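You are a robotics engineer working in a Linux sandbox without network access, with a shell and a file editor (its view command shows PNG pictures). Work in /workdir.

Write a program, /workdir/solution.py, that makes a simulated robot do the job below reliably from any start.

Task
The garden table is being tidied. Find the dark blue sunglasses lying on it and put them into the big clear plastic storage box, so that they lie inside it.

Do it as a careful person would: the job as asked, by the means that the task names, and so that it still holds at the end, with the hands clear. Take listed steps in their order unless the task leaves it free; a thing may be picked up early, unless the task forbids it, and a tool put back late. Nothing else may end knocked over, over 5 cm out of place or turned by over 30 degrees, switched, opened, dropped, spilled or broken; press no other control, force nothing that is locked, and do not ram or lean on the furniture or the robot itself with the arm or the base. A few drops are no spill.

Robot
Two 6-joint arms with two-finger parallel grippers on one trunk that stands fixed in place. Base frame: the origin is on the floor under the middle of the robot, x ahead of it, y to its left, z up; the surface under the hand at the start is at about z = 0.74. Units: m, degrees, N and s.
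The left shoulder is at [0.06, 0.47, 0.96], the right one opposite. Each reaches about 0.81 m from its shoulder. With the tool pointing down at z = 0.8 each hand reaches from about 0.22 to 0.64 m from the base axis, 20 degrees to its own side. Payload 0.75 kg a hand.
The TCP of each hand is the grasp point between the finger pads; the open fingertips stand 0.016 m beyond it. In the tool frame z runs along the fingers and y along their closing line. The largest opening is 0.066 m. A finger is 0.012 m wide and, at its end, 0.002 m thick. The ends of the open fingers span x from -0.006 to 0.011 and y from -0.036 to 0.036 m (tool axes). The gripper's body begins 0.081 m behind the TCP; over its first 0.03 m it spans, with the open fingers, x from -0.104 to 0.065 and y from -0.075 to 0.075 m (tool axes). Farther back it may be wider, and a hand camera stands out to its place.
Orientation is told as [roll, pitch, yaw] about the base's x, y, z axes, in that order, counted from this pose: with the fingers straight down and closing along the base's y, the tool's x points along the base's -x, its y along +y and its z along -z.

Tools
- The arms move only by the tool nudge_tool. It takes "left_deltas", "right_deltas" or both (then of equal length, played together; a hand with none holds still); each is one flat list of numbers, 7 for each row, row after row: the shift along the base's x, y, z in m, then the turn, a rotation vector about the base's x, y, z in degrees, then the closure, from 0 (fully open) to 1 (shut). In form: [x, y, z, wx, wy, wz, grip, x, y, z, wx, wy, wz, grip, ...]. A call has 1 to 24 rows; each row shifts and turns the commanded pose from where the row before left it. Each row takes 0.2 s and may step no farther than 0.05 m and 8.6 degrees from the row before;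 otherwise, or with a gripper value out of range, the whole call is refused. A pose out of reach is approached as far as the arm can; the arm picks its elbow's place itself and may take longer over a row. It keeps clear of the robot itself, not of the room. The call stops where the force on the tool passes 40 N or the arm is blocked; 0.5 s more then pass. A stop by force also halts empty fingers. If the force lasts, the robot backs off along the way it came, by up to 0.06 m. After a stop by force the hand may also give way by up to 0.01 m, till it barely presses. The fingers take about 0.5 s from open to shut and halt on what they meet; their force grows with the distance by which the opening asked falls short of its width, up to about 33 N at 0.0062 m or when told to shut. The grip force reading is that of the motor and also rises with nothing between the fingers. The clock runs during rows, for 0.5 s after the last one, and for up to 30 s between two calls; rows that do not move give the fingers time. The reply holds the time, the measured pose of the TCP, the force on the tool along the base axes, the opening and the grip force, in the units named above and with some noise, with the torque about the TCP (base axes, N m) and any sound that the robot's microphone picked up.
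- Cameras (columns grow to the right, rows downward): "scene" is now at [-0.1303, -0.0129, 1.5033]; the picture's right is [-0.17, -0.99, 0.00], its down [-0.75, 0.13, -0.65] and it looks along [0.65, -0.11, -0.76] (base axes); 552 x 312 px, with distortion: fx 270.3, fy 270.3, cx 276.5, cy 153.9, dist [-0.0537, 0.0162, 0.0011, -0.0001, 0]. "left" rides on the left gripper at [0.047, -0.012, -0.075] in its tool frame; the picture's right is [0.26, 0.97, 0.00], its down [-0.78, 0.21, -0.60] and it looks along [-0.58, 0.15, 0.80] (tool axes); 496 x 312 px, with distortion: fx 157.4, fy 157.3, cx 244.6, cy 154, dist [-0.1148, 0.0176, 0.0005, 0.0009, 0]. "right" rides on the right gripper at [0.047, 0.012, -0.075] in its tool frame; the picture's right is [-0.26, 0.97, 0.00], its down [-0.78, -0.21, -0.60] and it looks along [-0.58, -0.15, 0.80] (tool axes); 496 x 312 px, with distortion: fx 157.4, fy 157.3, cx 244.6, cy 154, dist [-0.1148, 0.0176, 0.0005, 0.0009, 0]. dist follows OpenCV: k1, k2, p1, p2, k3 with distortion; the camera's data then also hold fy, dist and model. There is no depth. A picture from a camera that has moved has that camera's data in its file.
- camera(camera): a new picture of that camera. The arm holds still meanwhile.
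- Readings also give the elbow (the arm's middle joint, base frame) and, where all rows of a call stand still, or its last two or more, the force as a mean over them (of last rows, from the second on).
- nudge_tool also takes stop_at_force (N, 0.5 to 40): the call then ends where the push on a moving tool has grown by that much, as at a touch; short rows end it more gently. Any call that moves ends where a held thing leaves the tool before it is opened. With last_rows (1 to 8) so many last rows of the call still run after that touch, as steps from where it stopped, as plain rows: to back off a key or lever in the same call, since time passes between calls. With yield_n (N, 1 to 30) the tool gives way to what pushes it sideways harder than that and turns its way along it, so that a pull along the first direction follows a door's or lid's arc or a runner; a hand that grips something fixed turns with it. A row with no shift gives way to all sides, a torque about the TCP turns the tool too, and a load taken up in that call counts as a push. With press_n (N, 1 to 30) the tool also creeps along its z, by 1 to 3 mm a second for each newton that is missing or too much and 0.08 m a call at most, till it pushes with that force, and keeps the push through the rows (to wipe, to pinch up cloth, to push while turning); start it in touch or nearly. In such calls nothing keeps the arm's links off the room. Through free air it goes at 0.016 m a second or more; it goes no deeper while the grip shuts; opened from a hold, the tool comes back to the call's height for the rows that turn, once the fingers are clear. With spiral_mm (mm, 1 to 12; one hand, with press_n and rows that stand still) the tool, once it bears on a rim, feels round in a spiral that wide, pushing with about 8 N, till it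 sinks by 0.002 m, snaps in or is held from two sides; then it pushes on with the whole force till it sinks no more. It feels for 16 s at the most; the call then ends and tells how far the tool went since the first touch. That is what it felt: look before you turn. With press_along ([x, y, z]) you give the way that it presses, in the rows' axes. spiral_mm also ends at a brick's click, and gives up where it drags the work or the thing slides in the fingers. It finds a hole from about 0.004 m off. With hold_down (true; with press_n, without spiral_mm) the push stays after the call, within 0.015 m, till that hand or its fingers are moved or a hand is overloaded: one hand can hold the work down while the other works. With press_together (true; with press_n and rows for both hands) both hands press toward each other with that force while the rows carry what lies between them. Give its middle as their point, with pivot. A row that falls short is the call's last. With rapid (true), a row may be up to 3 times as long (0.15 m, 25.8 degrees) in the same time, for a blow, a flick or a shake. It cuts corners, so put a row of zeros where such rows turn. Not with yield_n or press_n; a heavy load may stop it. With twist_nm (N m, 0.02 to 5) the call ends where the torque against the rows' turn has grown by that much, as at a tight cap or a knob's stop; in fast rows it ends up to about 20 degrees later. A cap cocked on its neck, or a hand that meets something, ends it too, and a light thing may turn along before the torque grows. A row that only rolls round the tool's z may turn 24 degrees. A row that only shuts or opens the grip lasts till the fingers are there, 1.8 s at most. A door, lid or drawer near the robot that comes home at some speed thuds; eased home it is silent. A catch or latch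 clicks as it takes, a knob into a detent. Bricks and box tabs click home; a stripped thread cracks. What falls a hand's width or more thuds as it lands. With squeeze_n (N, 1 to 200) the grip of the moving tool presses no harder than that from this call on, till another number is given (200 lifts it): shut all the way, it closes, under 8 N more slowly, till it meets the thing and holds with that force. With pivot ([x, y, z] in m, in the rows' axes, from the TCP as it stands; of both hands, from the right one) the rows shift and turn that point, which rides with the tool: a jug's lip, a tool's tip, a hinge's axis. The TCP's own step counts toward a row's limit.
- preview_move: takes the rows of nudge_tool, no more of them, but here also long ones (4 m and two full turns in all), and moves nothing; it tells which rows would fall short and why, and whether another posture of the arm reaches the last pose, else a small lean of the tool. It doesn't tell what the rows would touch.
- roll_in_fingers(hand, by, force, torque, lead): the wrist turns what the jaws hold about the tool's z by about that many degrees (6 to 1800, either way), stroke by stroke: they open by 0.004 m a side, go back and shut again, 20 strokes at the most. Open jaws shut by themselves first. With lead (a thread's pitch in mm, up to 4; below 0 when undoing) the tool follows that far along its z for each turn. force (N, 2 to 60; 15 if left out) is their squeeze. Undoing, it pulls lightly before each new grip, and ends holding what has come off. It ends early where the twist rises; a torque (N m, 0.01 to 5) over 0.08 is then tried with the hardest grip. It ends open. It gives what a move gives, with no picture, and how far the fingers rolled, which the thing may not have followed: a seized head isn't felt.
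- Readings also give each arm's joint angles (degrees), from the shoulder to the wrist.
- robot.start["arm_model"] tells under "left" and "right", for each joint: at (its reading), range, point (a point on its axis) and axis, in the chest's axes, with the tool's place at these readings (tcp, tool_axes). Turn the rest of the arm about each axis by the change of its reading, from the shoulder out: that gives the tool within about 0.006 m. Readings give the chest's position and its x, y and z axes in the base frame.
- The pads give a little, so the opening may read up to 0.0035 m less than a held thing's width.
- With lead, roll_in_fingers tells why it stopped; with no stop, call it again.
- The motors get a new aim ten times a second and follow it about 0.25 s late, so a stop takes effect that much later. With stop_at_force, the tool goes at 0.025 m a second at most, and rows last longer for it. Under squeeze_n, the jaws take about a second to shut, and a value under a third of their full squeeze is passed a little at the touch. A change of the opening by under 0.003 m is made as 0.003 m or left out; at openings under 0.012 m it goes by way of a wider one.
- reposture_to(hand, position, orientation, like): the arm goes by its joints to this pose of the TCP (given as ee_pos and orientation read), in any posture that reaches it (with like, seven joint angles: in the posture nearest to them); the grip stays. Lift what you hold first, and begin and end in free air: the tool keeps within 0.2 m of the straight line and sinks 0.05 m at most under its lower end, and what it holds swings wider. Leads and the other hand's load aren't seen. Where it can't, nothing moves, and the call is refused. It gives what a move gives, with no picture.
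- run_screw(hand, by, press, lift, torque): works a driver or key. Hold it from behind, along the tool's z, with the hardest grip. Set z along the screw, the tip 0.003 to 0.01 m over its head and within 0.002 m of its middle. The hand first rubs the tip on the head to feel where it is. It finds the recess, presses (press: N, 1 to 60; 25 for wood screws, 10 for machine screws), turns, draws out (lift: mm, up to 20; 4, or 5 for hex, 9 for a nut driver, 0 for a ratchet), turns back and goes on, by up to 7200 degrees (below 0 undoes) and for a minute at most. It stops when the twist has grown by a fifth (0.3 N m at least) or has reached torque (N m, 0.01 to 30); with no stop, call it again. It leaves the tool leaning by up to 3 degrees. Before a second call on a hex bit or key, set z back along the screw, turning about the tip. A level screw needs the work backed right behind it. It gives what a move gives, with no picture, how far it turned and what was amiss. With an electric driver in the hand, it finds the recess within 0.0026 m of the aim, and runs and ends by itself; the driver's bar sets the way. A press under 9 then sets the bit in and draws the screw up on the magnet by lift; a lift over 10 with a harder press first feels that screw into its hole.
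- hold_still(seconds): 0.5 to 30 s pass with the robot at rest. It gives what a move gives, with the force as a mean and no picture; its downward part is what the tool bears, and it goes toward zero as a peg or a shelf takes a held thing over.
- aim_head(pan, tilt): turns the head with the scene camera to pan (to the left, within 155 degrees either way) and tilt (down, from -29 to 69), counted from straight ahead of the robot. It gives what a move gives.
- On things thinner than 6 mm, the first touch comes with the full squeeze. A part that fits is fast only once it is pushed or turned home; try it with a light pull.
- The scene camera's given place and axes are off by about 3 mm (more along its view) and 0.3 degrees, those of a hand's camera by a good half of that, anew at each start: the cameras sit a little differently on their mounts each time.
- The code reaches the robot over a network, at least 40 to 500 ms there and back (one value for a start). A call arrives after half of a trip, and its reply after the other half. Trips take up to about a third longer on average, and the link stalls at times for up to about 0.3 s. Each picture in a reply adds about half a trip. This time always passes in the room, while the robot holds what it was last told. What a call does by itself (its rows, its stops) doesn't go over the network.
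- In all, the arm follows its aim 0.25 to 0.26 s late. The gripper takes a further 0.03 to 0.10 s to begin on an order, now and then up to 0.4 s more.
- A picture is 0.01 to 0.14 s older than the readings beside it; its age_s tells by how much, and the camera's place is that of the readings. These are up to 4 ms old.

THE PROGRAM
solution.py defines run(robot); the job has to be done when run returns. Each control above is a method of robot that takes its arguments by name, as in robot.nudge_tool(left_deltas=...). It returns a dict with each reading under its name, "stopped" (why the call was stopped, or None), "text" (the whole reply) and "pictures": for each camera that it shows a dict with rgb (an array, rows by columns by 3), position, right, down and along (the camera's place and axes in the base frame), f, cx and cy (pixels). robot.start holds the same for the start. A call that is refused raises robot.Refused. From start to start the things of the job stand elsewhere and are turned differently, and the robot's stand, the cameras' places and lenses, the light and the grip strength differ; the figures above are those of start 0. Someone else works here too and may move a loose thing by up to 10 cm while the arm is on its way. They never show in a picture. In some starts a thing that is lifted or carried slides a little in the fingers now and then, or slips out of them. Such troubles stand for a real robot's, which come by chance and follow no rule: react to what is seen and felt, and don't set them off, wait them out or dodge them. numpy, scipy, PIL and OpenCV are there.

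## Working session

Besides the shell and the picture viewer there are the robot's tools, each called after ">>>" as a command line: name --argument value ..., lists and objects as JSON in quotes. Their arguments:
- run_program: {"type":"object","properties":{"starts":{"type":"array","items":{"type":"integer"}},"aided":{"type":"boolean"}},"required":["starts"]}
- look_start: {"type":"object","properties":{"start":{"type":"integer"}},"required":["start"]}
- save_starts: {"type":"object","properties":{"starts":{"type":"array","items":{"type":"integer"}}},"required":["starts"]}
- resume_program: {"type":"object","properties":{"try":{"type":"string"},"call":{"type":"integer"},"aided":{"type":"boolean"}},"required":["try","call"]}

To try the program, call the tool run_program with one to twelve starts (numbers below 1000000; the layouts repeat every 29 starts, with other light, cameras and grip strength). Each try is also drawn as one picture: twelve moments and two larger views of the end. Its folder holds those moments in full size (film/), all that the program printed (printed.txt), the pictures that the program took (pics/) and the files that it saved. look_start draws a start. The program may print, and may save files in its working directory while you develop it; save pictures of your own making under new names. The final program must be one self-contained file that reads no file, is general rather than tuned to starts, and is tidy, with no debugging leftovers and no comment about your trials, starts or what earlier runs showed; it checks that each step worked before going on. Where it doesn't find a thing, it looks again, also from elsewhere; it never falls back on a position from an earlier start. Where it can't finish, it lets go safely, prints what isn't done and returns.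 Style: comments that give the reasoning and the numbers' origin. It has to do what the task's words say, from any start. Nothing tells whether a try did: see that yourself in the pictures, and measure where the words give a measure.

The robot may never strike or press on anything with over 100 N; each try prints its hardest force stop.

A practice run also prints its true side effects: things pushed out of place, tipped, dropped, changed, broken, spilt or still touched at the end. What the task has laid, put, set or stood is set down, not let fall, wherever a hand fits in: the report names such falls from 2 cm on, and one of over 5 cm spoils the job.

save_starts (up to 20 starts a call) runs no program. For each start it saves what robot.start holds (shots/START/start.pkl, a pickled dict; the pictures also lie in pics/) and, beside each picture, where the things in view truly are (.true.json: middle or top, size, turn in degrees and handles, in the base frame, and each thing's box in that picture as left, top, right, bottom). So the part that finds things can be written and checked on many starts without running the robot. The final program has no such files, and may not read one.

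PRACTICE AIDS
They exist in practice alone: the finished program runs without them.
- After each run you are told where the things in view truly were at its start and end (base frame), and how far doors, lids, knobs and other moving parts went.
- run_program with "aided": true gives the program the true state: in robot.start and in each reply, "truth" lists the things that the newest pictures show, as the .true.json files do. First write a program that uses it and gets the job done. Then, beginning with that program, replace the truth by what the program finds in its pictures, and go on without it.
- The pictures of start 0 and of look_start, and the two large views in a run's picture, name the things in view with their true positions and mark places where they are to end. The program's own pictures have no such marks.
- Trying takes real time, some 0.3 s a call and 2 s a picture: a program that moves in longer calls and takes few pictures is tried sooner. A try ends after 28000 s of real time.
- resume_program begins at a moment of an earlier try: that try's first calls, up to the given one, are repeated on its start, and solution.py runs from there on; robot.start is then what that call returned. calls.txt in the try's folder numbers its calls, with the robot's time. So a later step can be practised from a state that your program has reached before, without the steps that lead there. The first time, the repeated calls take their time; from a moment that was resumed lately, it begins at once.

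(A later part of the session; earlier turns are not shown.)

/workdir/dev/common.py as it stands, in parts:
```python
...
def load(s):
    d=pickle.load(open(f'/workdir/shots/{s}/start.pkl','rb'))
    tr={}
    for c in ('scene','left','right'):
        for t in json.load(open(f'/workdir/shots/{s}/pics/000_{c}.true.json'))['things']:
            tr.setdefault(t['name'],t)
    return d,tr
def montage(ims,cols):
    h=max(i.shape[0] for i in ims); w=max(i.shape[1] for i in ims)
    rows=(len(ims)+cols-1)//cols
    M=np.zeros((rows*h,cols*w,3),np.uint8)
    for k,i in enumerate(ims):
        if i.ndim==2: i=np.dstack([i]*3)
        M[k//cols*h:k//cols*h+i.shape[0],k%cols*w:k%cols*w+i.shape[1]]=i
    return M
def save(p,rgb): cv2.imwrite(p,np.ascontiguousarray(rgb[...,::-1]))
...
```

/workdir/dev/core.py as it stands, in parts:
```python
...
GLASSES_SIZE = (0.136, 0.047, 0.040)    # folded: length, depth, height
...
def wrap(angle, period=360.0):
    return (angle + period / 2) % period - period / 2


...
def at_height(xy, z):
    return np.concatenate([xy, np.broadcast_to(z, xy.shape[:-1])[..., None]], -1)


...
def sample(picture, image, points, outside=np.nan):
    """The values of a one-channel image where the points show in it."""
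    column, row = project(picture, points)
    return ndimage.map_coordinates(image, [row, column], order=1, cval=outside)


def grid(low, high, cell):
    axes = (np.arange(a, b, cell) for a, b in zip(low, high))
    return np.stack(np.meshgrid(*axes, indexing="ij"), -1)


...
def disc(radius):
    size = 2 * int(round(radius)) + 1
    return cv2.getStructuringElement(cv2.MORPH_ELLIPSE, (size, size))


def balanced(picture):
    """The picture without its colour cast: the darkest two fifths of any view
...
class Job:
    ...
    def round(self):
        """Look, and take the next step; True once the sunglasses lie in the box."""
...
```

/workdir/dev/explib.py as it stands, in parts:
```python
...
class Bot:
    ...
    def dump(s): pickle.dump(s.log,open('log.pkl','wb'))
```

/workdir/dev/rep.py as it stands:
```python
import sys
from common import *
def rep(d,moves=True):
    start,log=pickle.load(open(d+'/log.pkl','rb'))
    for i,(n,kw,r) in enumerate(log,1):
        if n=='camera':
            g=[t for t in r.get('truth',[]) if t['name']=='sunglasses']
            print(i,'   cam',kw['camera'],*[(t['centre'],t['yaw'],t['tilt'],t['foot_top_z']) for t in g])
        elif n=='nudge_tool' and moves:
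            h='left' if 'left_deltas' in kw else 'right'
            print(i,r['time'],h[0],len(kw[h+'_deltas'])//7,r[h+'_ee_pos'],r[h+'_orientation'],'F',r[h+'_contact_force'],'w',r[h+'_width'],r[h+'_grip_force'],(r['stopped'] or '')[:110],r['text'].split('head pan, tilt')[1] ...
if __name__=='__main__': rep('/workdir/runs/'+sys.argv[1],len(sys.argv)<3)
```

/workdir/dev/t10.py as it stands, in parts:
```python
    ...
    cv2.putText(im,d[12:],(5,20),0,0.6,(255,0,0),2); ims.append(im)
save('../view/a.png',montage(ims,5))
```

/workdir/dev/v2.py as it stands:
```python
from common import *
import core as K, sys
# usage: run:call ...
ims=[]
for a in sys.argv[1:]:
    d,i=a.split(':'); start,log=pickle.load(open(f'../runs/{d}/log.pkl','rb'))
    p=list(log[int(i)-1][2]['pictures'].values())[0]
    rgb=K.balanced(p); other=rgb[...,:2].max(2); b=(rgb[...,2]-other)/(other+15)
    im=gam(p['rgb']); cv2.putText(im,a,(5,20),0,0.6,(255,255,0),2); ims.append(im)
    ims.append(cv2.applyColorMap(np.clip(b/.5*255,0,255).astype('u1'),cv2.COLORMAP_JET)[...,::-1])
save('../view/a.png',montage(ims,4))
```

```bash
cd /workdir && sed -n 305,560p dev/core.py
```

```text
def best_stretch(positions, votes, cell):
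    """The range of positions with the most votes: their sum, its start and end."""
    totals = np.cumsum(np.bincount(1 + ((positions - positions.min()) / cell).astype(int), votes))
    gains = np.triu(totals - totals[:, None])
    first, last = np.unravel_index(np.argmax(gains), gains.shape)
    return gains.max(), positions.min() + first * cell, positions.min() + last * cell


class Table:
    """The bare strip of the table, as the rectangle that best fits a head picture.
    Its own axes run along it and across it, toward the side of the box."""

    def __init__(self, picture, box):
        cell = 0.005
        xy = grid((TRUNK_HIDES_X, -0.8), (0.9, 0.5), cell)
        votes, xy = np.where(bare_places(picture, xy), 1.0, -1.0).ravel(), xy.reshape(-1, 2)
        (_, near, far), yaw = max((best_stretch(xy @ heading(yaw + 90), votes, cell), yaw) for yaw in range(180))
        if box.xy @ heading(yaw + 90) < near:
            near, far, yaw = -far, -near, yaw + 180
        if far - near < GLASSES_SIZE[0]:
            raise Setback("no bare table is in view")
        self.axes = heading(np.array([yaw, yaw + 90]))
        along, across = (xy @ self.axes.T).T
        strip = (near < across) & (across < far)
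        _, start, end = best_stretch(along[strip], votes[strip], cell)
        self.low, self.high = np.array([start, near]), np.array([end, far])

    def places(self, cell):
        return grid(self.low, self.high, cell).reshape(-1, 2) @ self.axes

    def room(self, xy):
        """Distance to the border of the bare table; negative off it."""
        own = xy @ self.axes.T
        return np.minimum(own - self.low, self.high - own).min(-1)

    def crowd(self, xy):
        """How far a place lies beyond the bare strip, among the other things."""
        return xy @ self.axes[1] - self.high[1]


# =============================================================================
# Moving
# =============================================================================
class Arm:
    """One arm: its reach, its bulk, and its commanded and measured pose."""

    def __init__(self, robot, side):
        self.robot, self.side = robot, side
        model = robot.start["arm_model"][side]
        joints = np.array(model["point"])
        self.shoulder = joints[1] + robot.start["chest position"]
        self.upper = np.linalg.norm(joints[3] - joints[1])
        self.fore = np.linalg.norm(joints[5] - joints[3])
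        self.hand = np.linalg.norm(model["tcp"] - joints[5])
        self.max_bend = model["range"][5][1]
        self.closure = 0.0
        self._read(robot.start)
        self.aim = self.pose.copy()

    # ---- geometry, for whole arrays of poses
    def bearing(self, xy):
        return np.degrees(np.arctan2(xy[..., 1] - self.shoulder[1], xy[..., 0] - self.shoulder[0]))

    def unwound(self, poses):
        """The poses with the yaw that the last joint reaches without a full turn."""
        result, bearing = np.array(poses, float), self.bearing(poses)
        result[..., 5] = bearing + wrap(result[..., 5] - bearing)
        return result

    def _links(self, poses):
        """The wrist, its distance from the shoulder, and the forearm's direction."""
        wrist = backed(poses, self.hand)[..., :3]
        line = wrist - self.shoulder
        span = np.linalg.norm(line, axis=-1)
        droop = np.arccos(np.minimum((self.fore ** 2 + span ** 2 - self.upper ** 2) / (2 * self.fore * span), 1))
        rise = np.arcsin(line[..., 2] / span) - droop
        forearm = at_height(heading(self.bearing(wrist)) * np.cos(rise)[..., None], np.sin(rise))
        return wrist, span, forearm

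    def reach(self, poses):
        """Spare reach in m; a degree left in a wrist joint counts as 2 mm."""
        wrist, span, forearm = self._links(poses)
        bend = np.degrees(np.arccos(np.clip((forearm * tool_axes(poses)[..., 2]).sum(-1), -1, 1)))
        twist = np.abs(poses[..., 5] - self.bearing(wrist))
        # The last joint ends at 175 degrees; a lean uses up some of that.
        return np.minimum(self.upper + self.fore - span,
                          0.002 * np.minimum(self.max_bend - bend, 165 - twist))

    def balls(self, poses):
        """Centres and radii of balls that cover the hand and the forearm's end."""
        hand = poses[..., None, :3] + HAND_BALLS[:, :3] @ np.swapaxes(tool_axes(poses), -1, -2)
        wrist, _, forearm = self._links(poses)
        arm = wrist[..., None, :] - np.array([[0.06], [0.12]]) * forearm[..., None, :]
        return np.concatenate([hand, arm], -2), np.append(HAND_BALLS[:, 3], [0.055, 0.045])

    def gap(self, poses, box):
        """The least distance to the box's walls and the robot's trunk."""
        centres, radii = self.balls(poses)
        trunk = np.hypot(np.maximum(centres[..., 0] - TRUNK_FRONT_X, 0),
                         np.maximum(centres[..., 2] - TRUNK_TOP_Z, 0))
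        return (np.minimum(box.wall_distance(centres), trunk) - radii).min(-1)

    def strain(self, poses, box):
        """A cost for tight reach or gaps, infinite where a pose can't be used.
        Beyond 4.5 cm, either is as good as any."""
        reach, gap = self.reach(poses), self.gap(poses, box)
        cost = (np.maximum(0.045 - reach, 0) / 0.015) ** 2 + (np.maximum(0.045 - gap, 0) / 0.012) ** 2
        return np.where((reach > MIN_REACH) & (gap > MIN_GAP), cost, np.inf)

    def visit_strain(self, poses, box):
        """The worst strain on the straight way down to the poses."""
        return self.strain(np.linspace(poses, aloft(poses), 7), box).max(0)

    # ---- motion
    def _read(self, reply):
        self.pose = self.unwound(np.array([*reply[self.side + "_ee_pos"], *reply[self.side + "_orientation"]]))
        self.width = reply[self.side + "_width"]
        self.push = reply[self.side + "_contact_force"][2]

    def _play(self, path, **options):
        """Send the poses as rows, 24 to a call; a stop is a setback."""
        for first in range(0, len(path), 24):
            poses = np.vstack([self.aim, path[first:first + 24]])
            turns = Rotation.from_euler("xyz", poses[:, 3:], degrees=True)
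            rows = np.column_stack([np.diff(poses[:, :3], axis=0),
                                    (turns[1:] * turns[:-1].inv()).as_rotvec(degrees=True),
                                    np.full(len(poses) - 1, self.closure)])
            reply = self.robot.nudge_tool(**{self.side + "_deltas": rows.ravel().tolist()}, **options)
            self._read(reply)
            if reply["stopped"] or "out of reach" in reply["text"]:
                self.aim = self.pose.copy()         # the robot resets its aim so
                raise Setback(reply["stopped"] or f"a pose was out of the {self.side} arm's reach")
            self.aim = poses[-1]

    def move(self, *goals, step=0.04):
        """Go through the goals, by at most this step in each 0.2 s."""
        path = [self.aim[None]]
        for goal in goals:
            change = goal - path[-1][-1]
            # A row may turn 8.6 degrees; slow rows turn less, too.
            count = max(np.linalg.norm(change[:3]) / step, np.linalg.norm(change[3:]) / min(7.5, 250 * step))
            path.append(between(path[-1][-1], goal, int(count) + 1))
        self._play(np.vstack(path[1:]))

    def lower(self, goal):
        """Go on down, slowly, till the reading is the goal; returns by how much
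        the hand was held back. The reading trails the aim alike all the way.

        The joints' friction swings the force reading by 10 N and more, which
        hides a light touch. But they give by 2 mm for each newton, which shows.
        """
        self.move(goal + np.append((self.aim - self.pose)[:3], [0, 0, 0]), step=0.01)
        return self.pose[2] - goal[2]

    def touch_down(self):
        """Creep on along the fingers until the hand bears on something. The
        robot's own pressing sees through the joints' friction. In these 3 s it goes
        2 to 3 cm through free air, and 1 cm while it levels sunglasses that hang askew."""
        for _ in range(8):
            before = self.pose
            self._play(np.tile(self.aim, (15, 1)), press_n=TOUCH_N)
            self.aim = self.aim + np.append((self.pose - before)[:3], [0, 0, 0])
            print(f"{1000*(before[2] - self.pose[2]):.1f}/F{self.push}", end=" ")
            if before[2] - self.pose[2] < 0.002:
                return
        raise Setback("nothing bears the sunglasses")

    def set_opening(self, opening):
        """The row lasts till the fingers are there, or hold something."""
        self.closure = max(1 - opening / FULL_OPENING, 0.0)
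        self._play(self.aim[None], squeeze_n=SQUEEZE_N)

    def release(self):
        """Open bit by bit: a quick finger drags the light frame along."""
        for opening in self.width + np.linspace(0, RELEASE, 5)[1:]:
            self.set_opening(min(opening, FULL_OPENING))

    def holds_glasses(self):
        """Empty fingers shut to 0; the front leaves 5 mm, crossed temples 3 mm."""
        return self.closure == 1 and self.width > 0.001

    def look(self):
        return self.robot.camera(camera=self.side)["pictures"][self.side]

    def rise(self):
        """Back out along the fingers to the height where the hand may travel."""
        if self.aim[2] < TABLE_Z + 0.1:
            self.move(backed(self.aim, 0.04), step=0.012)       # gently off the surface
        if self.aim[2] < TRAVEL_Z - 0.005:
            self.move(aloft(self.aim))

    def park(self):
        """Wait in front of the own shoulder, out of the head camera's view."""
        place = np.array([self.shoulder[0] + 0.22, self.shoulder[1], TRAVEL_Z, 0, 0, 0])
        if np.linalg.norm(self.aim - place) > 0.001:
            self.rise()
            if not self.holds_glasses():
                self.closure = 0.0
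            self.move(place)


# =============================================================================
# Planning
# =============================================================================
def grip_poses(arm, xy, yaws, leans, surface_z):
    """Every combination of the sunglasses' place, yaw and lean [roll, pitch] as a
    grip pose. A rolled hand grips higher, for the sake of its lower fingertip."""
    xy, yaws, leans = np.atleast_2d(xy), np.atleast_1d(yaws), np.atleast_2d(leans)
    i, j, k = np.indices((len(xy), len(yaws), len(leans))).reshape(3, -1)
    z = surface_z + GRIP_HEIGHT + IN_LOOP / 2 * np.abs(np.sin(np.radians(leans[k, 0])))
    return arm.unwound(np.column_stack([xy[i] - GRIP_ASIDE * heading(yaws[j]), z, leans[k], yaws[j]]))


def middle(poses):
    """The middle of sunglasses that are gripped at these poses."""
    return poses[..., :2] + GRIP_ASIDE * heading(poses[..., 5])


def footprint(poses):
    """Points round sunglasses gripped at these poses, with the temples to either side."""
    along, across = heading(poses[..., 5]), heading(poses[..., 5] + 90)
    return np.stack([middle(poses) + a * GLASSES_SIZE[0] / 2 * along + b * GLASSES_SIZE[1] * across
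                     for a in (-1, 0, 1) for b in (-1, 1)], -2)


def cheapest(poses, costs):
    """The plan of least cost; that cost is infinite where there is none."""
    return Plan(costs.min(), poses[np.argmin(costs)]) if len(poses) else Plan(np.inf, None)


def leans_near(lean):
    """Leans within 10 degrees of one: held with that, the sunglasses are then
    still about level. Without one, all that leave the fingers pointing down."""
    leans = np.array(list(itertools.product(range(-25, 26, 5), range(-35, 36, 5))), float)
    return leans if lean is None else leans[np.abs(leans - lean).max(1) <= 10]


def lean_cost(off):
    """A roll tips the sunglasses as the fingers shut or open; a pitch doesn't."""
    return ((off / [8, 14]) ** 2).sum(-1)


def plan_grip(arm, glasses, box, table, lean=None):
    """The grip across the sunglasses with most room, and nearest to the lean."""
    poses = grip_poses(arm, glasses.xy, [glasses.yaw, glasses.yaw + 180], leans_near(lean), TABLE_Z)
    centres, radii = arm.balls(poses)
    # Beyond the bare table a picture doesn't tell heights; its tall things
    # stand 8 cm and more behind the border.
    inside = (table.crowd(centres[..., :2]) + radii).max(1)
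    costs = np.where(inside < 0.07, (np.maximum(inside - 0.04, 0) / 0.02) ** 2, np.inf)
    costs += lean_cost(poses[:, 3:5] - (0 if lean is None else lean))
    return cheapest(poses, costs + arm.visit_strain(poses, box))


def plan_stow(arm, box, contents, lean=None):
```

```bash
cd /workdir && cat runs/025_start95/printed.txt; python dev/rep.py 025_start95 | cut -c1-220 | head -70; cat runs/025_start94/printed.txt
```

```text
FAULT blind
options [(1.1, 'left')]
s0.11 h-8 al-3 ac2 t3 136x44; s0.06 h1 al1 ac-1 t0 138x39; Setback: the sunglasses are not under the hand
options [(1.5, 'left')]
s0.11 h-5 al-11 ac-1 t5 134x46; s0.06 h0 al-3 ac-2 t0 135x40; Setback: the sunglasses are not under the hand
options [(1.5, 'left')]
s0.11 h-2 al-10 ac-1 t5 138x46; s0.06 h1 al-9 ac-2 t0 126x40; Setback: the sunglasses are not under the hand
options [(1.8, 'left')]
s0.11 h-5 al-13 ac-1 t3 135x45; s0.06 h-0 al1 ac-5 t-5 138x40; s0.03 h-1 al-1 ac3 t5 140x37; over h0 w0.0259 grip h0 1 w0.0054
box [-0. -0.] 0.2 False
set 26.1/F8.3 0.4/F8.8 at 3.1 w 0.0058
dark 33
The sunglasses lie in the box.
1 2.2 l 7 [0.28, 0.4694, 1.0445] [-0.5, 0.5, 0.0] F [12.7, -0.2, 7.7] w 0.0659 0.1  []
2 5.2 r 10 [0.2795, -0.4705, 1.044] [0.9, 1.0, 0.2] F [12.5, 0.5, 7.1] w 0.0659 0.0  []
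4    cam scene ([0.422, -0.055, 0.76], -1.0, 1, [0.739, 0.78])
6    cam scene ([0.422, -0.055, 0.76], -1.0, 1, [0.739, 0.78])
8    cam scene ([0.422, -0.055, 0.76], -1.0, 1, [0.739, 0.78])
9 16.0 l 8 [0.3773, 0.1739, 1.0409] [-0.1, -0.1, 0.0] F [-12.5, 12.7, -7.6] w 0.0659 0.0  []
10    cam left ([0.422, -0.055, 0.76], -1.0, 1, [0.739, 0.78])
11 20.3 l 11 [0.3408, -0.0407, 0.9007] [-5.1, -25.3, -3.2] F [0.8, -5.6, 5.4] w 0.0659 0.0  []
12 22.2 l 4 [0.3558, -0.0404, 0.8599] [-4.3, -24.8, -3.4] F [-9.0, 20.5, 2.0] w 0.0659 0.0  []
13    cam left ([0.422, -0.055, 0.76], -1.0, 1, [0.739, 0.78])
14 25.2 l 5 [0.3738, -0.0482, 0.8238] [-4.5, -25.1, -0.8] F [-10.2, 22.6, 2.9] w 0.0659 0.0  []
15    cam left ([0.422, -0.055, 0.76], -1.0, 1, [0.739, 0.78])
16 27.8 l 4 [0.3892, -0.0531, 0.7967] [-4.5, -25.1, -0.4] F [-12.3, 23.7, 4.7] w 0.0659 0.0  []
17    cam left ([0.422, -0.055, 0.76], -1.0, 1, [0.739, 0.78])
18 30.3 l 4 [0.3756, -0.0485, 0.8076] [-2.9, -24.6, -1.3] F [12.3, -25.6, -6.4] w 0.0659 0.1  []
19 32.6 l 6 [0.2818, -0.0339, 1.0149] [-2.3, -24.9, -1.3] F [0.1, 0.8, -8.9] w 0.0659 0.1  []
20 36.2 l 13 [0.2782, 0.47, 1.0428] [-0.8, 0.1, -0.3] F [0.6, -0.4, -2.8] w 0.0659 0.0  []
22    cam scene ([0.422, -0.055, 0.76], -1.0, 1, [0.739, 0.78])
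23 44.2 l 18 [0.3549, -0.0333, 0.8977] [-5.2, -25.2, -5.4] F [0.1, -1.5, 4.4] w 0.0659 0.1  []
24 46.0 l 4 [0.368, -0.0368, 0.8631] [-4.5, -24.8, -5.4] F [-10.6, 21.0, 1.2] w 0.0659 0.1  []
25    cam left ([0.422, -0.055, 0.76], -1.0, 1, [0.739, 0.78])
26 48.8 l 5 [0.38, -0.0494, 0.8236] [-4.8, -25.2, -0.6] F [-11.0, 23.8, 2.6] w 0.0659 0.1  []
27    cam left ([0.422, -0.055, 0.76], -1.0, 1, [0.739, 0.78])
28 51.2 l 3 [0.3884, -0.0532, 0.7957] [-4.5, -25.1, -0.5] F [-12.3, 24.0, 3.4] w 0.0659 0.0  []
29    cam left ([0.422, -0.055, 0.76], -1.0, 1, [0.739, 0.78])
30 53.9 l 4 [0.3752, -0.0474, 0.8093] [-2.8, -24.5, -1.1] F [13.0, -25.8, -6.8] w 0.0659 0.1  []
31 56.1 l 6 [0.281, -0.0353, 1.0165] [-2.2, -24.7, -1.1] F [0.8, 0.3, -8.9] w 0.0659 0.0  []
32 59.8 l 13 [0.2804, 0.4695, 1.043] [-0.6, -0.1, -0.4] F [4.4, -0.5, -0.3] w 0.0659 0.2  []
33    cam scene ([0.422, -0.055, 0.76], -1.0, 1, [0.739, 0.78])
34 65.8 l 18 [0.352, -0.0327, 0.8949] [-4.7, -25.0, -5.7] F [-4.5, 10.3, 3.0] w 0.0659 0.0  []
35 67.6 l 4 [0.3713, -0.0388, 0.8661] [-4.4, -25.0, -5.6] F [-10.7, 21.0, 0.6] w 0.0659 0.1  []
36    cam left ([0.422, -0.055, 0.76], -1.0, 1, [0.739, 0.78])
37 70.4 l 5 [0.3807, -0.0482, 0.8238] [-4.6, -24.8, -0.6] F [-11.5, 24.5, 2.7] w 0.0659 0.1  []
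38    cam left ([0.422, -0.055, 0.76], -1.0, 1, [0.739, 0.78])
39 72.8 l 3 [0.3829, -0.0514, 0.7956] [-4.2, -24.7, -0.7] F [-10.4, 23.6, 4.1] w 0.0659 0.1  []
40    cam left ([0.422, -0.055, 0.76], -1.0, 1, [0.739, 0.78])
41 75.5 l 4 [0.3698, -0.0472, 0.8089] [-2.8, -24.3, -1.2] F [12.2, -25.2, -8.1] w 0.0659 0.1  []
42 77.8 l 6 [0.277, -0.0328, 1.0148] [-2.2, -24.6, -1.2] F [0.7, 1.9, -8.4] w 0.0659 0.1  []
43 81.4 l 13 [0.2799, 0.4697, 1.043] [-0.7, -0.2, -0.1] F [5.9, -1.0, 0.3] w 0.0659 0.0  []
44    cam scene ([0.422, -0.055, 0.76], -1.0, 1, [0.739, 0.78])
45 87.6 l 18 [0.352, -0.0356, 0.8978] [-5.3, -25.3, -3.1] F [-0.9, 0.9, 4.1] w 0.0659 0.0  []
46 89.4 l 4 [0.368, -0.038, 0.8629] [-4.7, -24.9, -3.1] F [-11.0, 20.2, 1.6] w 0.0659 0.1  []
47    cam left ([0.422, -0.055, 0.76], -1.0, 1, [0.739, 0.78])
48 92.4 l 5 [0.3775, -0.0483, 0.8232] [-4.4, -25.2, -1.0] F [-11.0, 22.9, 1.9] w 0.0659 0.1  []
49    cam left ([0.422, -0.055, 0.76], -1.0, 1, [0.739, 0.78])
50 95.1 l 4 [0.3897, -0.0546, 0.7956] [-4.4, -25.1, -4.9] F [-11.7, 23.3, 3.7] w 0.0659 0.1  []
51    cam left ([0.422, -0.055, 0.76], -1.0, 1, [0.739, 0.78])
52 97.3 l 2 [0.3968, -0.0553, 0.7836] [-4.6, -25.3, -0.5] F [-12.7, 27.1, 4.3] w 0.0659 0.1  []
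53 100.3 l 1 [0.3969, -0.0555, 0.7837] [-4.5, -25.2, -0.5] F [-10.8, 20.0, 3.3] w 0.0259 0.0  []
54    cam left ([0.423, -0.049, 0.76], -4.0, 1, [0.739, 0.78])
55 102.5 l 2 [0.4013, -0.0557, 0.7693] [-4.3, -25.1, -0.5] F [-13.6, 25.1, 4.7] w 0.023 0.1  []
56 105.0 l 1 [0.4037, -0.057, 0.77] [-4.6, -25.4, -0.5] F [-14.0, 28.2, 4.8] w 0.0054 9.2  []
57    cam left ([0.425, -0.041, 0.76], -2.0, 3, [0.738, 0.781])
58 108.5 l 4 [0.3869, -0.0494, 0.7808] [-2.6, -24.5, -1.4] F [12.5, -26.7, -9.4] w 0.0054 9.6  []
59 110.9 l 7 [0.2823, -0.0361, 1.0148] [-2.0, -24.8, -1.4] F [0.2, 1.1, -8.8] w 0.0054 9.3  []
60 114.2 l 11 [0.4933, 0.1996, 1.0389] [-5.2, -20.0, -21.2] F [-17.5, 10.1, -8.1] w 0.0054 9.3  []
61    cam scene ([0.52, 0.21, 1.024], -23.0, 6, [0.996, 1.052])
62    cam left ([0.52, 0.21, 1.024], -23.0, 6, [0.996, 1.052])
63 118.8 l 9 [0.5425, 0.167, 0.8699] [-5.3, -19.4, -21.2] F [-17.5, 11.0, 1.2] w 0.0054 9.4  []
64 120.8 l 5 [0.5607, 0.154, 0.8086] [-5.3, -19.3, -21.2] F [-18.2, 10.5, 3.1] w 0.0054 9.5  []
65 124.8 l 15 [0.5724, 0.1454, 0.7825] [-5.4, -20.0, -21.3] F [-19.0, 10.7, 8.3] w 0.0058 10.2  []
66 128.9 l 15 [0.5737, 0.1442, 0.7821] [-5.4, -20.2, -21.3] F [-15.6, 10.5, 8.8] w 0.0058 10.1  []
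67    cam left ([0.599, 0.152, 0.77], -22.0, 1, [0.749, 0.79])
68 131.9 l 1 [0.5742, 0.1439, 0.7824] [-5.5, -20.4, -21.3] F [5.9, -5.6, -0.1] w 0.0137 0.1  []
69 133.6 l 1 [0.5747, 0.144, 0.7823] [-5.5, -20.4, -21.3] F [7.6, -5.1, 1.1] w 0.0205 0.0  []
70 135.4 l 1 [0.5749, 0.1439, 0.7824] [-5.5, -20.5, -21.3] F [6.8, -4.2, 0.3] w 0.0284 0.0  []
71 137.1 l 1 [0.5751, 0.1438, 0.7825] [-5.5, -20.6, -21.3] F [9.4, -5.6, -0.1] w 0.0356 0.1  []
72 138.9 l 4 [0.558, 0.1538, 0.796] [-5.1, -18.3, -21.5] F [19.1, -12.7, -8.2] w 0.0356 0.0  []
73 140.5 l 3 [0.5572, 0.1551, 0.8191] [-5.3, -17.3, -21.5] F [-1.9, 1.4, -9.0] w 0.0356 0.1  []
74 143.1 l 1 [0.5576, 0.1544, 0.82] [-5.4, -17.4, -21.7] F [-2.7, 1.6, -8.9] w 0.0 0.1  []
FAULT low
options [(inf, 'left'), (5.1, 'right')]
s0.11 h-0 al4 ac-4 t3 136x49; s0.06 h-0 al1 ac-1 t-2 136x45; s0.03 h-1 al-0 ac1 t1 135x44; over h-2 w0.0239 grip h-0 -1 w0.0053
Setback: FAKE slip
dark 0
options [(inf, 'left'), (4.7, 'right')]
s0.11 h0 al9 ac-2 t-1 124x39; s0.06 h-1 al1 ac1 t1 122x36; s0.03 h-0 al-1 ac2 t0 119x34; over h0 w0.0267 grip h0 -0 w0.0121
set 24.4/F10.5 0.0/F8.5 at 14.4 w 0.0025
dark 0
options [(0.0, 'left')]
s0.11 h1 al-10 ac9 t-1 132x39; s0.06 h1 al2 ac2 t1 136x35; s0.03 h-5 al3 ac0 t-2 141x32; over h-0 w0.0248 grip h2 1 w0.0093
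box [18. 15.] 0.0 False
box [-19. -15.] 0.2 False
box [ 1. -0.] -0.6 False
set 30.2/F9.2 0.1/F8.9 at 1.9 w 0.0043
dark 57
The sunglasses lie in the box.
```

```bash
cd /workdir/dev && python v2.py 025_start95:15 025_start95:17 025_start95:29 025_start95:40 025_start95:51 025_start95:49
```

```text
(no output)
```

View /workdir/view/a.png

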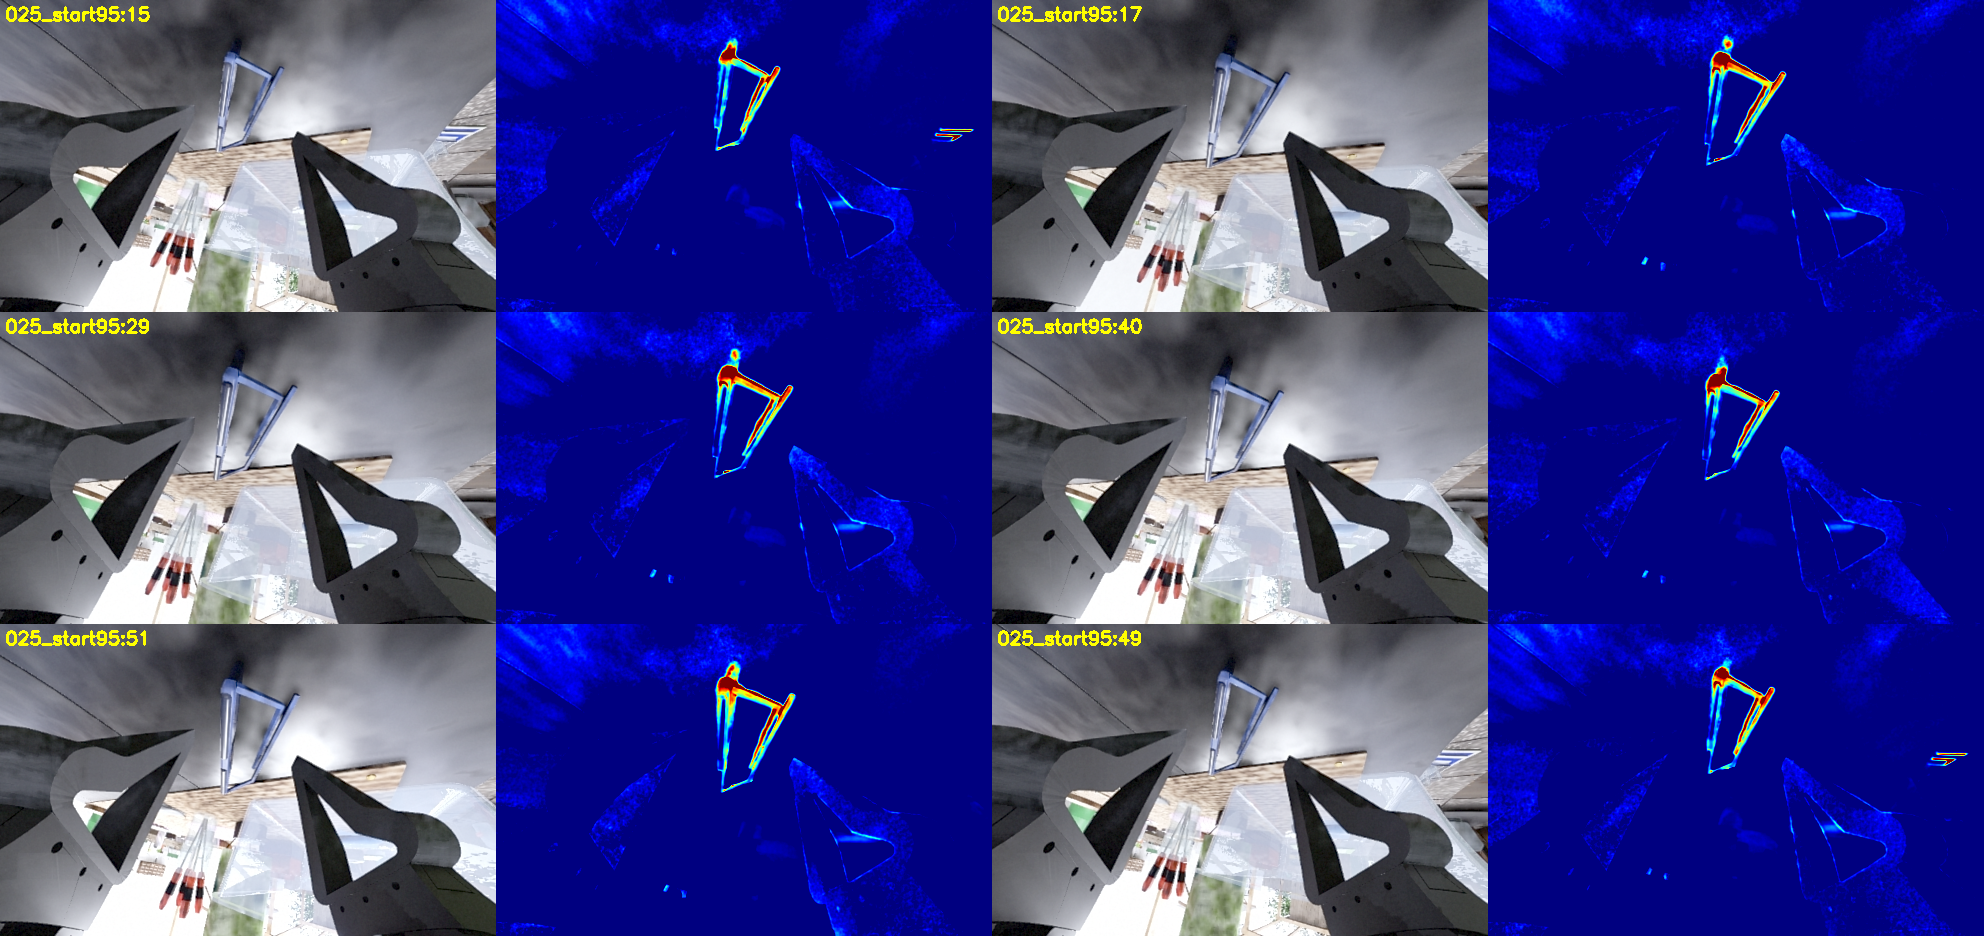

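```bash
cd /workdir/dev && cat common.py && cat > v3.py <<'EOF'
from common import *
import core as K, sys
from scipy import ndimage
ims=[]
for a in sys.argv[1:]:
    d,i=a.split(':'); start,log=pickle.load(open(f'../runs/{d}/log.pkl','rb'))
    r=log[int(i)-1][2]
    p=list(r['pictures'].values())[0]
    g=[t for t in r['truth'] if t['name']=='sunglasses'][0]
    c=np.array(g['centre'][:2]); cell=0.0015
    xy=K.grid(c-0.15,c+0.15,cell)
    rgb=K.balanced(p); other=rgb[...,:2].max(2)
    b=K.sample(p,(rgb[...,2]-other)/(other+15),K.at_height(xy,K.TABLE_Z+0.032),0.0)
    b=cv2.morphologyEx(np.maximum(b,0),cv2.MORPH_TOPHAT,K.disc(0.04/cell))
    im=cv2.applyColorMap(np.clip(b/.5*255,0,255).astype('u1'),cv2.COLORMAP_JET)[...,::-1].copy()
    cv2.putText(im,a[-10:],(5,20),0,0.5,(255,255,0),1)
    ims.append(cv2.resize(im,None,fx=1.5,fy=1.5))
    for l in K.LEVELS:
        m=(b>l).astype(np.uint8)
        ims.append(cv2.resize(np.dstack([m*255]*3),None,fx=1.5,fy=1.5))
        labels = ndimage.label(m, np.ones((3, 3)))[0]
        m[np.bincount(labels.ravel())[labels] * cell ** 2 < 0.00005] = 0
        labels, count = ndimage.label(cv2.dilate(m, K.disc(0.015 / cell)))
        print(a,l,[(round(((labels==k)&(m>0)).sum()*cell**2*1e4,1),np.round(cv2.minAreaRect((1000*xy[(labels==k)&(m>0)]).astype('f4'))[1])) for k in range(1,count+1)])
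save('../view/a.png',montage(ims,5))
EOF
python v3.py 025_start95:15 025_start95:17 025_start95:29 025_start95:40
```

```text
import pickle, json, numpy as np, cv2
def load(s):
    d=pickle.load(open(f'/workdir/shots/{s}/start.pkl','rb'))
    tr={}
    for c in ('scene','left','right'):
        for t in json.load(open(f'/workdir/shots/{s}/pics/000_{c}.true.json'))['things']:
            tr.setdefault(t['name'],t)
    return d,tr
def montage(ims,cols):
    h=max(i.shape[0] for i in ims); w=max(i.shape[1] for i in ims)
    rows=(len(ims)+cols-1)//cols
    M=np.zeros((rows*h,cols*w,3),np.uint8)
    for k,i in enumerate(ims):
        if i.ndim==2: i=np.dstack([i]*3)
        M[k//cols*h:k//cols*h+i.shape[0],k%cols*w:k%cols*w+i.shape[1]]=i
    return M
def save(p,rgb): cv2.imwrite(p,np.ascontiguousarray(rgb[...,::-1]))
def rd(p): return cv2.imread(p)[...,::-1].copy()
def up(i,f=2): return cv2.resize(i,None,fx=f,fy=f,interpolation=cv2.INTER_CUBIC)
def gam(i,g=0.6): return (255*(i/255.)**g).astype('u1')
import glob,re
def scenes():
    out=[]
    for d in sorted(glob.glob('/workdir/runs/00[56]_start*'),key=lambda s:int(s.split('start')[-1])):
        for k,(tag,c,r) in enumerate(pickle.load(open(d+'/log.pkl','rb'))):
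            out.append((int(d.split('start')[-1]),k,r['pictures'][c],{t['name']:t for t in r['truth']}))
    return out
def project(p,P):
    P=np.asarray(P,float)-p['position']
    a=P@p['along']; u=P@p['right']/a; v=P@p['down']/a
    k1,k2,p1,p2,k3=p['dist']; r2=u*u+v*v; g=1+k1*r2+k2*r2*r2
    U=(u*g+2*p1*u*v+p2*(r2+2*u*u))*p['f']+p['cx']; V=(v*g+p1*(r2+2*v*v)+2*p2*u*v)*p['fy']+p['cy']
    U=np.where(a<0.01,-99,U)
    return np.stack([U,V],-1)
def ortho(p,z,x0=0.15,x1=1.1,y0=-0.7,y1=0.6,res=0.003,img=None):
    xs=np.arange(x1,x0,-res); ys=np.arange(y1,y0,-res)
    X,Y=np.meshgrid(xs,ys,indexing='ij')
    uv=project(p,np.stack([X,Y,np.full_like(X,z)],-1)).astype('f4')
    return cv2.remap(p['rgb'] if img is None else img,uv[...,0],uv[...,1],cv2.INTER_LINEAR)
025_start95:15 0.1 [(np.float64(16.6), array([138.,  40.]))]
025_start95:15 0.15 [(np.float64(12.2), array([ 40., 136.]))]
025_start95:15 0.22 [(np.float64(7.7), array([ 39., 133.]))]
025_start95:15 0.32 [(np.float64(2.9), array([38., 60.]))]
025_start95:17 0.1 [(np.float64(11.4), array([136.,  36.]))]
025_start95:17 0.15 [(np.float64(7.9), array([ 36., 122.]))]
025_start95:17 0.22 [(np.float64(4.7), array([35., 66.])), (np.float64(0.6), array([ 4., 16.]))]
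025_start95:17 0.32 [(np.float64(2.5), array([57., 25.]))]
025_start95:29 0.1 [(np.float64(11.0), array([ 36., 122.]))]
025_start95:29 0.15 [(np.float64(7.8), array([ 36., 119.]))]
025_start95:29 0.22 [(np.float64(4.5), array([36., 56.]))]
025_start95:29 0.32 [(np.float64(3.1), array([35., 50.]))]
025_start95:40 0.1 [(np.float64(10.4), array([140.,  36.]))]
025_start95:40 0.15 [(np.float64(8.0), array([ 36., 138.]))]
025_start95:40 0.22 [(np.float64(4.4), array([36., 55.]))]
025_start95:40 0.32 [(np.float64(2.7), array([35., 52.]))]
```

View /workdir/view/a.png

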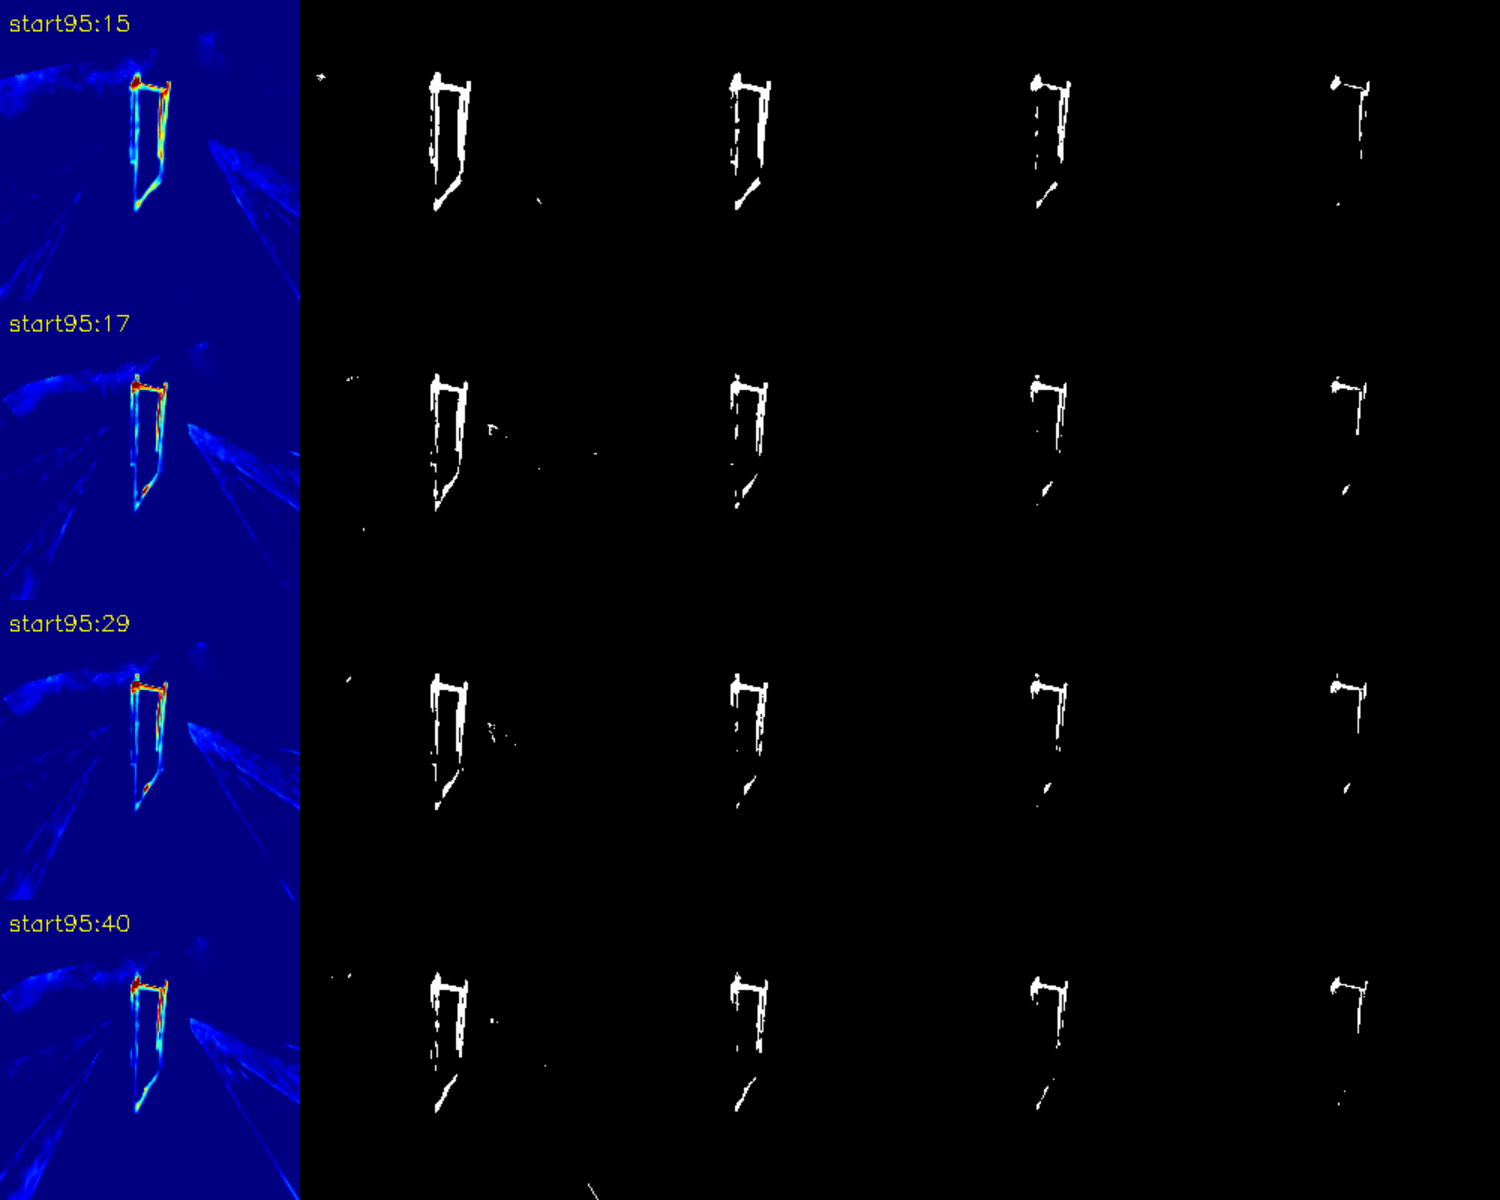

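```bash
cd /workdir/dev && cat > t11.py <<'EOF'
from common import *
import core as K, sys, glob, itertools
from scipy import ndimage
from multiprocessing import Pool
def shapes(xy, blue, cell):
    blue = blue.astype(np.uint8)
    labels = ndimage.label(blue, np.ones((3, 3)))[0]
    blue[np.bincount(labels.ravel())[labels] * cell ** 2 < 0.00005] = 0
    labels, count = ndimage.label(cv2.dilate(blue, K.disc(0.015 / cell)))
    for label in range(1, count + 1):
        points = xy[(labels == label) & (blue > 0)]
        if len(points)<3: continue
        centre, (length, width), yaw = cv2.minAreaRect((1000 * points).astype(np.float32))
        if length < width: length, width, yaw = width, length, yaw + 90
        length, width = length / 1000, width / 1000
        if 0.095 < length < 0.185 and 0.02 < width < min(0.1, 0.8 * length):
            misfit = np.hypot((length - K.GLASSES_SIZE[0]) / 0.01, (width - K.GLASSES_SIZE[1]) / 0.02)
            yield dict(xy=np.array(centre)/1000,yaw=yaw,misfit=misfit,l=length,w=width,area=len(points)*cell**2*1e4)
def one(d):
    out=[]
    try: start,log=pickle.load(open(d+'/log.pkl','rb'))
    except Exception: return out
    last=None
    for i,(n,kw,r) in enumerate(log,1):
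        if n!='camera': continue
        cam=kw['camera']; p=r['pictures'][cam]
        g=[t for t in r.get('truth',[]) if t['name']=='sunglasses']
        if not g: continue
        g=g[0]
        if g['foot_top_z'][0]>0.742: continue
        c=np.array(g['centre'][:2])
        if cam!='scene':
            if r[cam+'_width']<0.06: continue
            if np.linalg.norm(np.array(r[cam+'_ee_pos'])-g['centre'])>0.16: continue
            low,high,cell=c-0.25,c+0.25,0.0015
        else:
            low,high,cell=(0.12,-0.8),(0.9,0.5),0.003
        xy=K.grid(low,high,cell)
        rgb=K.balanced(p); other=rgb[...,:2].max(2)
        b=K.sample(p,(rgb[...,2]-other)/(other+15),K.at_height(xy,K.TABLE_Z+0.032),0.0)
        b=cv2.morphologyEx(np.maximum(b,0),cv2.MORPH_TOPHAT,K.disc(0.04/cell))
        c2=[dict(s,level=l) for l in (0.07,0.1,0.15,0.22,0.32) for s in shapes(xy,b>l,cell)]
        out.append((d.split('/')[-1],i,cam,c,g['yaw'],c2))
    return out
if __name__=='__main__':
    ds=sorted(d for d in glob.glob('../runs/0*') if int(d.split('/')[-1][:3])>=15)
    with Pool(6) as P: res=sum(P.map(one,ds),[])
    pickle.dump(res,open('t11.pkl','wb')); print(len(res))
EOF
time python t11.py; nproc
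cat > t12.py <<'EOF'
from common import *
import core as K
res=pickle.load(open('t11.pkl','rb'))
for amin in (12,9,7,5):
  for lv in (0.1,0.07):
    miss=[];bad=[];errs=[];false=0
    for d,i,cam,c,yaw,cs in res:
        if cam=='scene': continue
        cs=[s for s in cs if s['area']>=amin and s['level']>=lv]
        false+=any(np.linalg.norm(s['xy']-c)>0.05 for s in cs)
        if not cs: miss.append((d,i)); continue
        s=min(cs,key=lambda s:s['misfit']+np.linalg.norm(s['xy']-c)/0.05)
        e=np.linalg.norm(s['xy']-c); errs.append((e,abs(K.wrap(s['yaw']-yaw,180)),s['misfit']))
        if e>0.03: bad.append((d,i,round(e,3)))
    errs=np.array(errs)
    print(amin,lv,'n',len(errs),'miss',len(miss),miss[:5],'bad',bad[:5],'false',false,np.percentile(errs,[50,90,99],axis=0).round(4).T.tolist())
print()
for amin in (12,9,7,5):
  for lv in (0.1,0.07):
    miss=0;false=0;n=0
    for d,i,cam,c,yaw,cs in res:
        if cam!='scene': continue
        cs=[s for s in cs if s['area']>=amin and s['level']>=lv]
        n+=1
        miss+=not any(np.linalg.norm(s['xy']-c)<0.05 for s in cs)
        false+=any(np.linalg.norm(s['xy']-c)>0.05 for s in cs)
    print(amin,lv,n,miss,false)
a=[max([s['area'] for s in cs if np.linalg.norm(s['xy']-c)<0.04 and s['level']>=0.1],default=0) for d,i,cam,c,yaw,cs in res if cam!='scene']
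print(np.sort(a)[:30].round(1))
a=[max([s['area'] for s in cs if np.linalg.norm(s['xy']-c)<0.04 and s['level']>=0.1],default=0) for d,i,cam,c,yaw,cs in res if cam=='scene']
print(np.sort(a)[:30].round(1))
EOF
python t12.py
```

```text
2multiprocessing.pool.RemoteTraceback: 
"""
Traceback (most recent call last):
  File "/workdir/dev/t11.py", line 33, in one
    if r[cam+'_width']<0.06: continue
       ~^^^^^^^^^^^^^^
KeyError: 'right_width'
"""

The above exception was the direct cause of the following exception:

Traceback (most recent call last):
  File "/workdir/dev/t11.py", line 47, in <module>
    with Pool(6) as P: res=sum(P.map(one,ds),[])
                               ~~~~~^^^^^^^^
KeyError: 'right_width'

real	0m1.249s
user	0m1.766s
sys	0m0.394s
Traceback (most recent call last):
  File "/workdir/dev/t12.py", line 3, in <module>
    res=pickle.load(open('t11.pkl','rb'))
                    ~~~~^^^^^^^^^^^^^^^^
FileNotFoundError: [Errno 2] No such file or directory: 't11.pkl'
```

```bash
cd /workdir/dev && python - <<'EOF'
s=open('t11.py').read()
s=s.replace("        if n!='camera': continue\n","        if n=='nudge_tool': last=r\n        if n!='camera' or last is None: continue\n")
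s=s.replace("r[cam+'_width']","last[cam+'_width']").replace("r[cam+'_ee_pos']","last[cam+'_ee_pos']").replace("Pool(6)","Pool(2)")
open('t11.py','w').write(s)
EOF
time python t11.py && python t12.py
```

```text
404
12 0.1 n 298 miss 4 [('024_start92', 9), ('025_start101', 9), ('025_start93', 16), ('025_start99', 20)] bad [('024_start89', 9, np.float64(0.038)), ('025_start95', 17, np.float64(0.264)), ('025_start95', 29, np.float64(0.26)), ('025_start95', 40, np.float64(0.256))] false 29 [[0.0066, 0.0132, 0.0442], [2.993, 5.9435, 20.4073], [0.2871, 0.7693, 1.848]]
12 0.07 n 299 miss 3 [('024_start92', 9), ('025_start101', 9), ('025_start99', 20)] bad [('024_start89', 9, np.float64(0.038)), ('025_start93', 16, np.float64(0.048)), ('025_start95', 17, np.float64(0.258)), ('025_start95', 29, np.float64(0.26)), ('025_start95', 40, np.float64(0.255))] false 71 [[0.0066, 0.0134, 0.0523], [3.0, 5.9487, 24.5785], [0.2885, 0.7371, 1.8476]]
9 0.1 n 298 miss 4 [('024_start92', 9), ('025_start101', 9), ('025_start93', 16), ('025_start99', 20)] bad [('024_start89', 9, np.float64(0.038))] false 36 [[0.0066, 0.0129, 0.0208], [2.9783, 5.8891, 8.6112], [0.2871, 0.7308, 1.848]]
9 0.07 n 299 miss 3 [('024_start92', 9), ('025_start101', 9), ('025_start99', 20)] bad [('024_start89', 9, np.float64(0.038)), ('025_start93', 16, np.float64(0.048))] false 75 [[0.0066, 0.0132, 0.0213], [2.991, 5.9112, 9.2977], [0.2885, 0.7219, 1.8476]]
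7 0.1 n 298 miss 4 [('024_start92', 9), ('025_start101', 9), ('025_start93', 16), ('025_start99', 20)] bad [('024_start89', 9, np.float64(0.038))] false 36 [[0.0066, 0.0129, 0.0208], [2.9783, 5.8891, 8.6112], [0.2871, 0.7308, 1.848]]
7 0.07 n 299 miss 3 [('024_start92', 9), ('025_start101', 9), ('025_start99', 20)] bad [('024_start89', 9, np.float64(0.038)), ('025_start93', 16, np.float64(0.048))] false 75 [[0.0066, 0.0132, 0.0213], [2.991, 5.9112, 9.2977], [0.2885, 0.7219, 1.8476]]
5 0.1 n 298 miss 4 [('024_start92', 9), ('025_start101', 9), ('025_start93', 16), ('025_start99', 20)] bad [('024_start89', 9, np.float64(0.038))] false 37 [[0.0066, 0.0129, 0.0208], [2.9783, 5.8891, 8.6112], [0.2871, 0.7308, 1.848]]
5 0.07 n 299 miss 3 [('024_start92', 9), ('025_start101', 9), ('025_start99', 20)] bad [('024_start89', 9, np.float64(0.038)), ('025_start93', 16, np.float64(0.048))] false 77 [[0.0066, 0.0132, 0.0213], [2.991, 5.9112, 9.2977], [0.2885, 0.7219, 1.8476]]

12 0.1 102 1 101
12 0.07 102 1 101
9 0.1 102 1 101
9 0.07 102 1 102
7 0.1 102 1 101
7 0.07 102 1 102
5 0.1 102 1 101
5 0.07 102 1 102
[ 0.   0.   0.   0.  10.3 10.6 11.7 14.7 15.9 16.5 16.8 17.1 19.8 23.2
 24.8 25.  25.6 26.5 26.9 26.9 27.3 27.4 27.7 27.8 27.8 27.9 28.2 28.3
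 28.6 28.7]
[ 0.  16.1 33.3 41.9 42.3 43.2 43.8 44.4 46.2 46.7 46.7 51.1 51.5 51.8
 53.5 53.5 53.6 54.1 55.4 57.  57.3 57.4 58.5 59.  59.2 59.7 60.3 60.6
 60.8 61.4]
real	0m13.262s
user	0m22.487s
sys	0m1.172s
```

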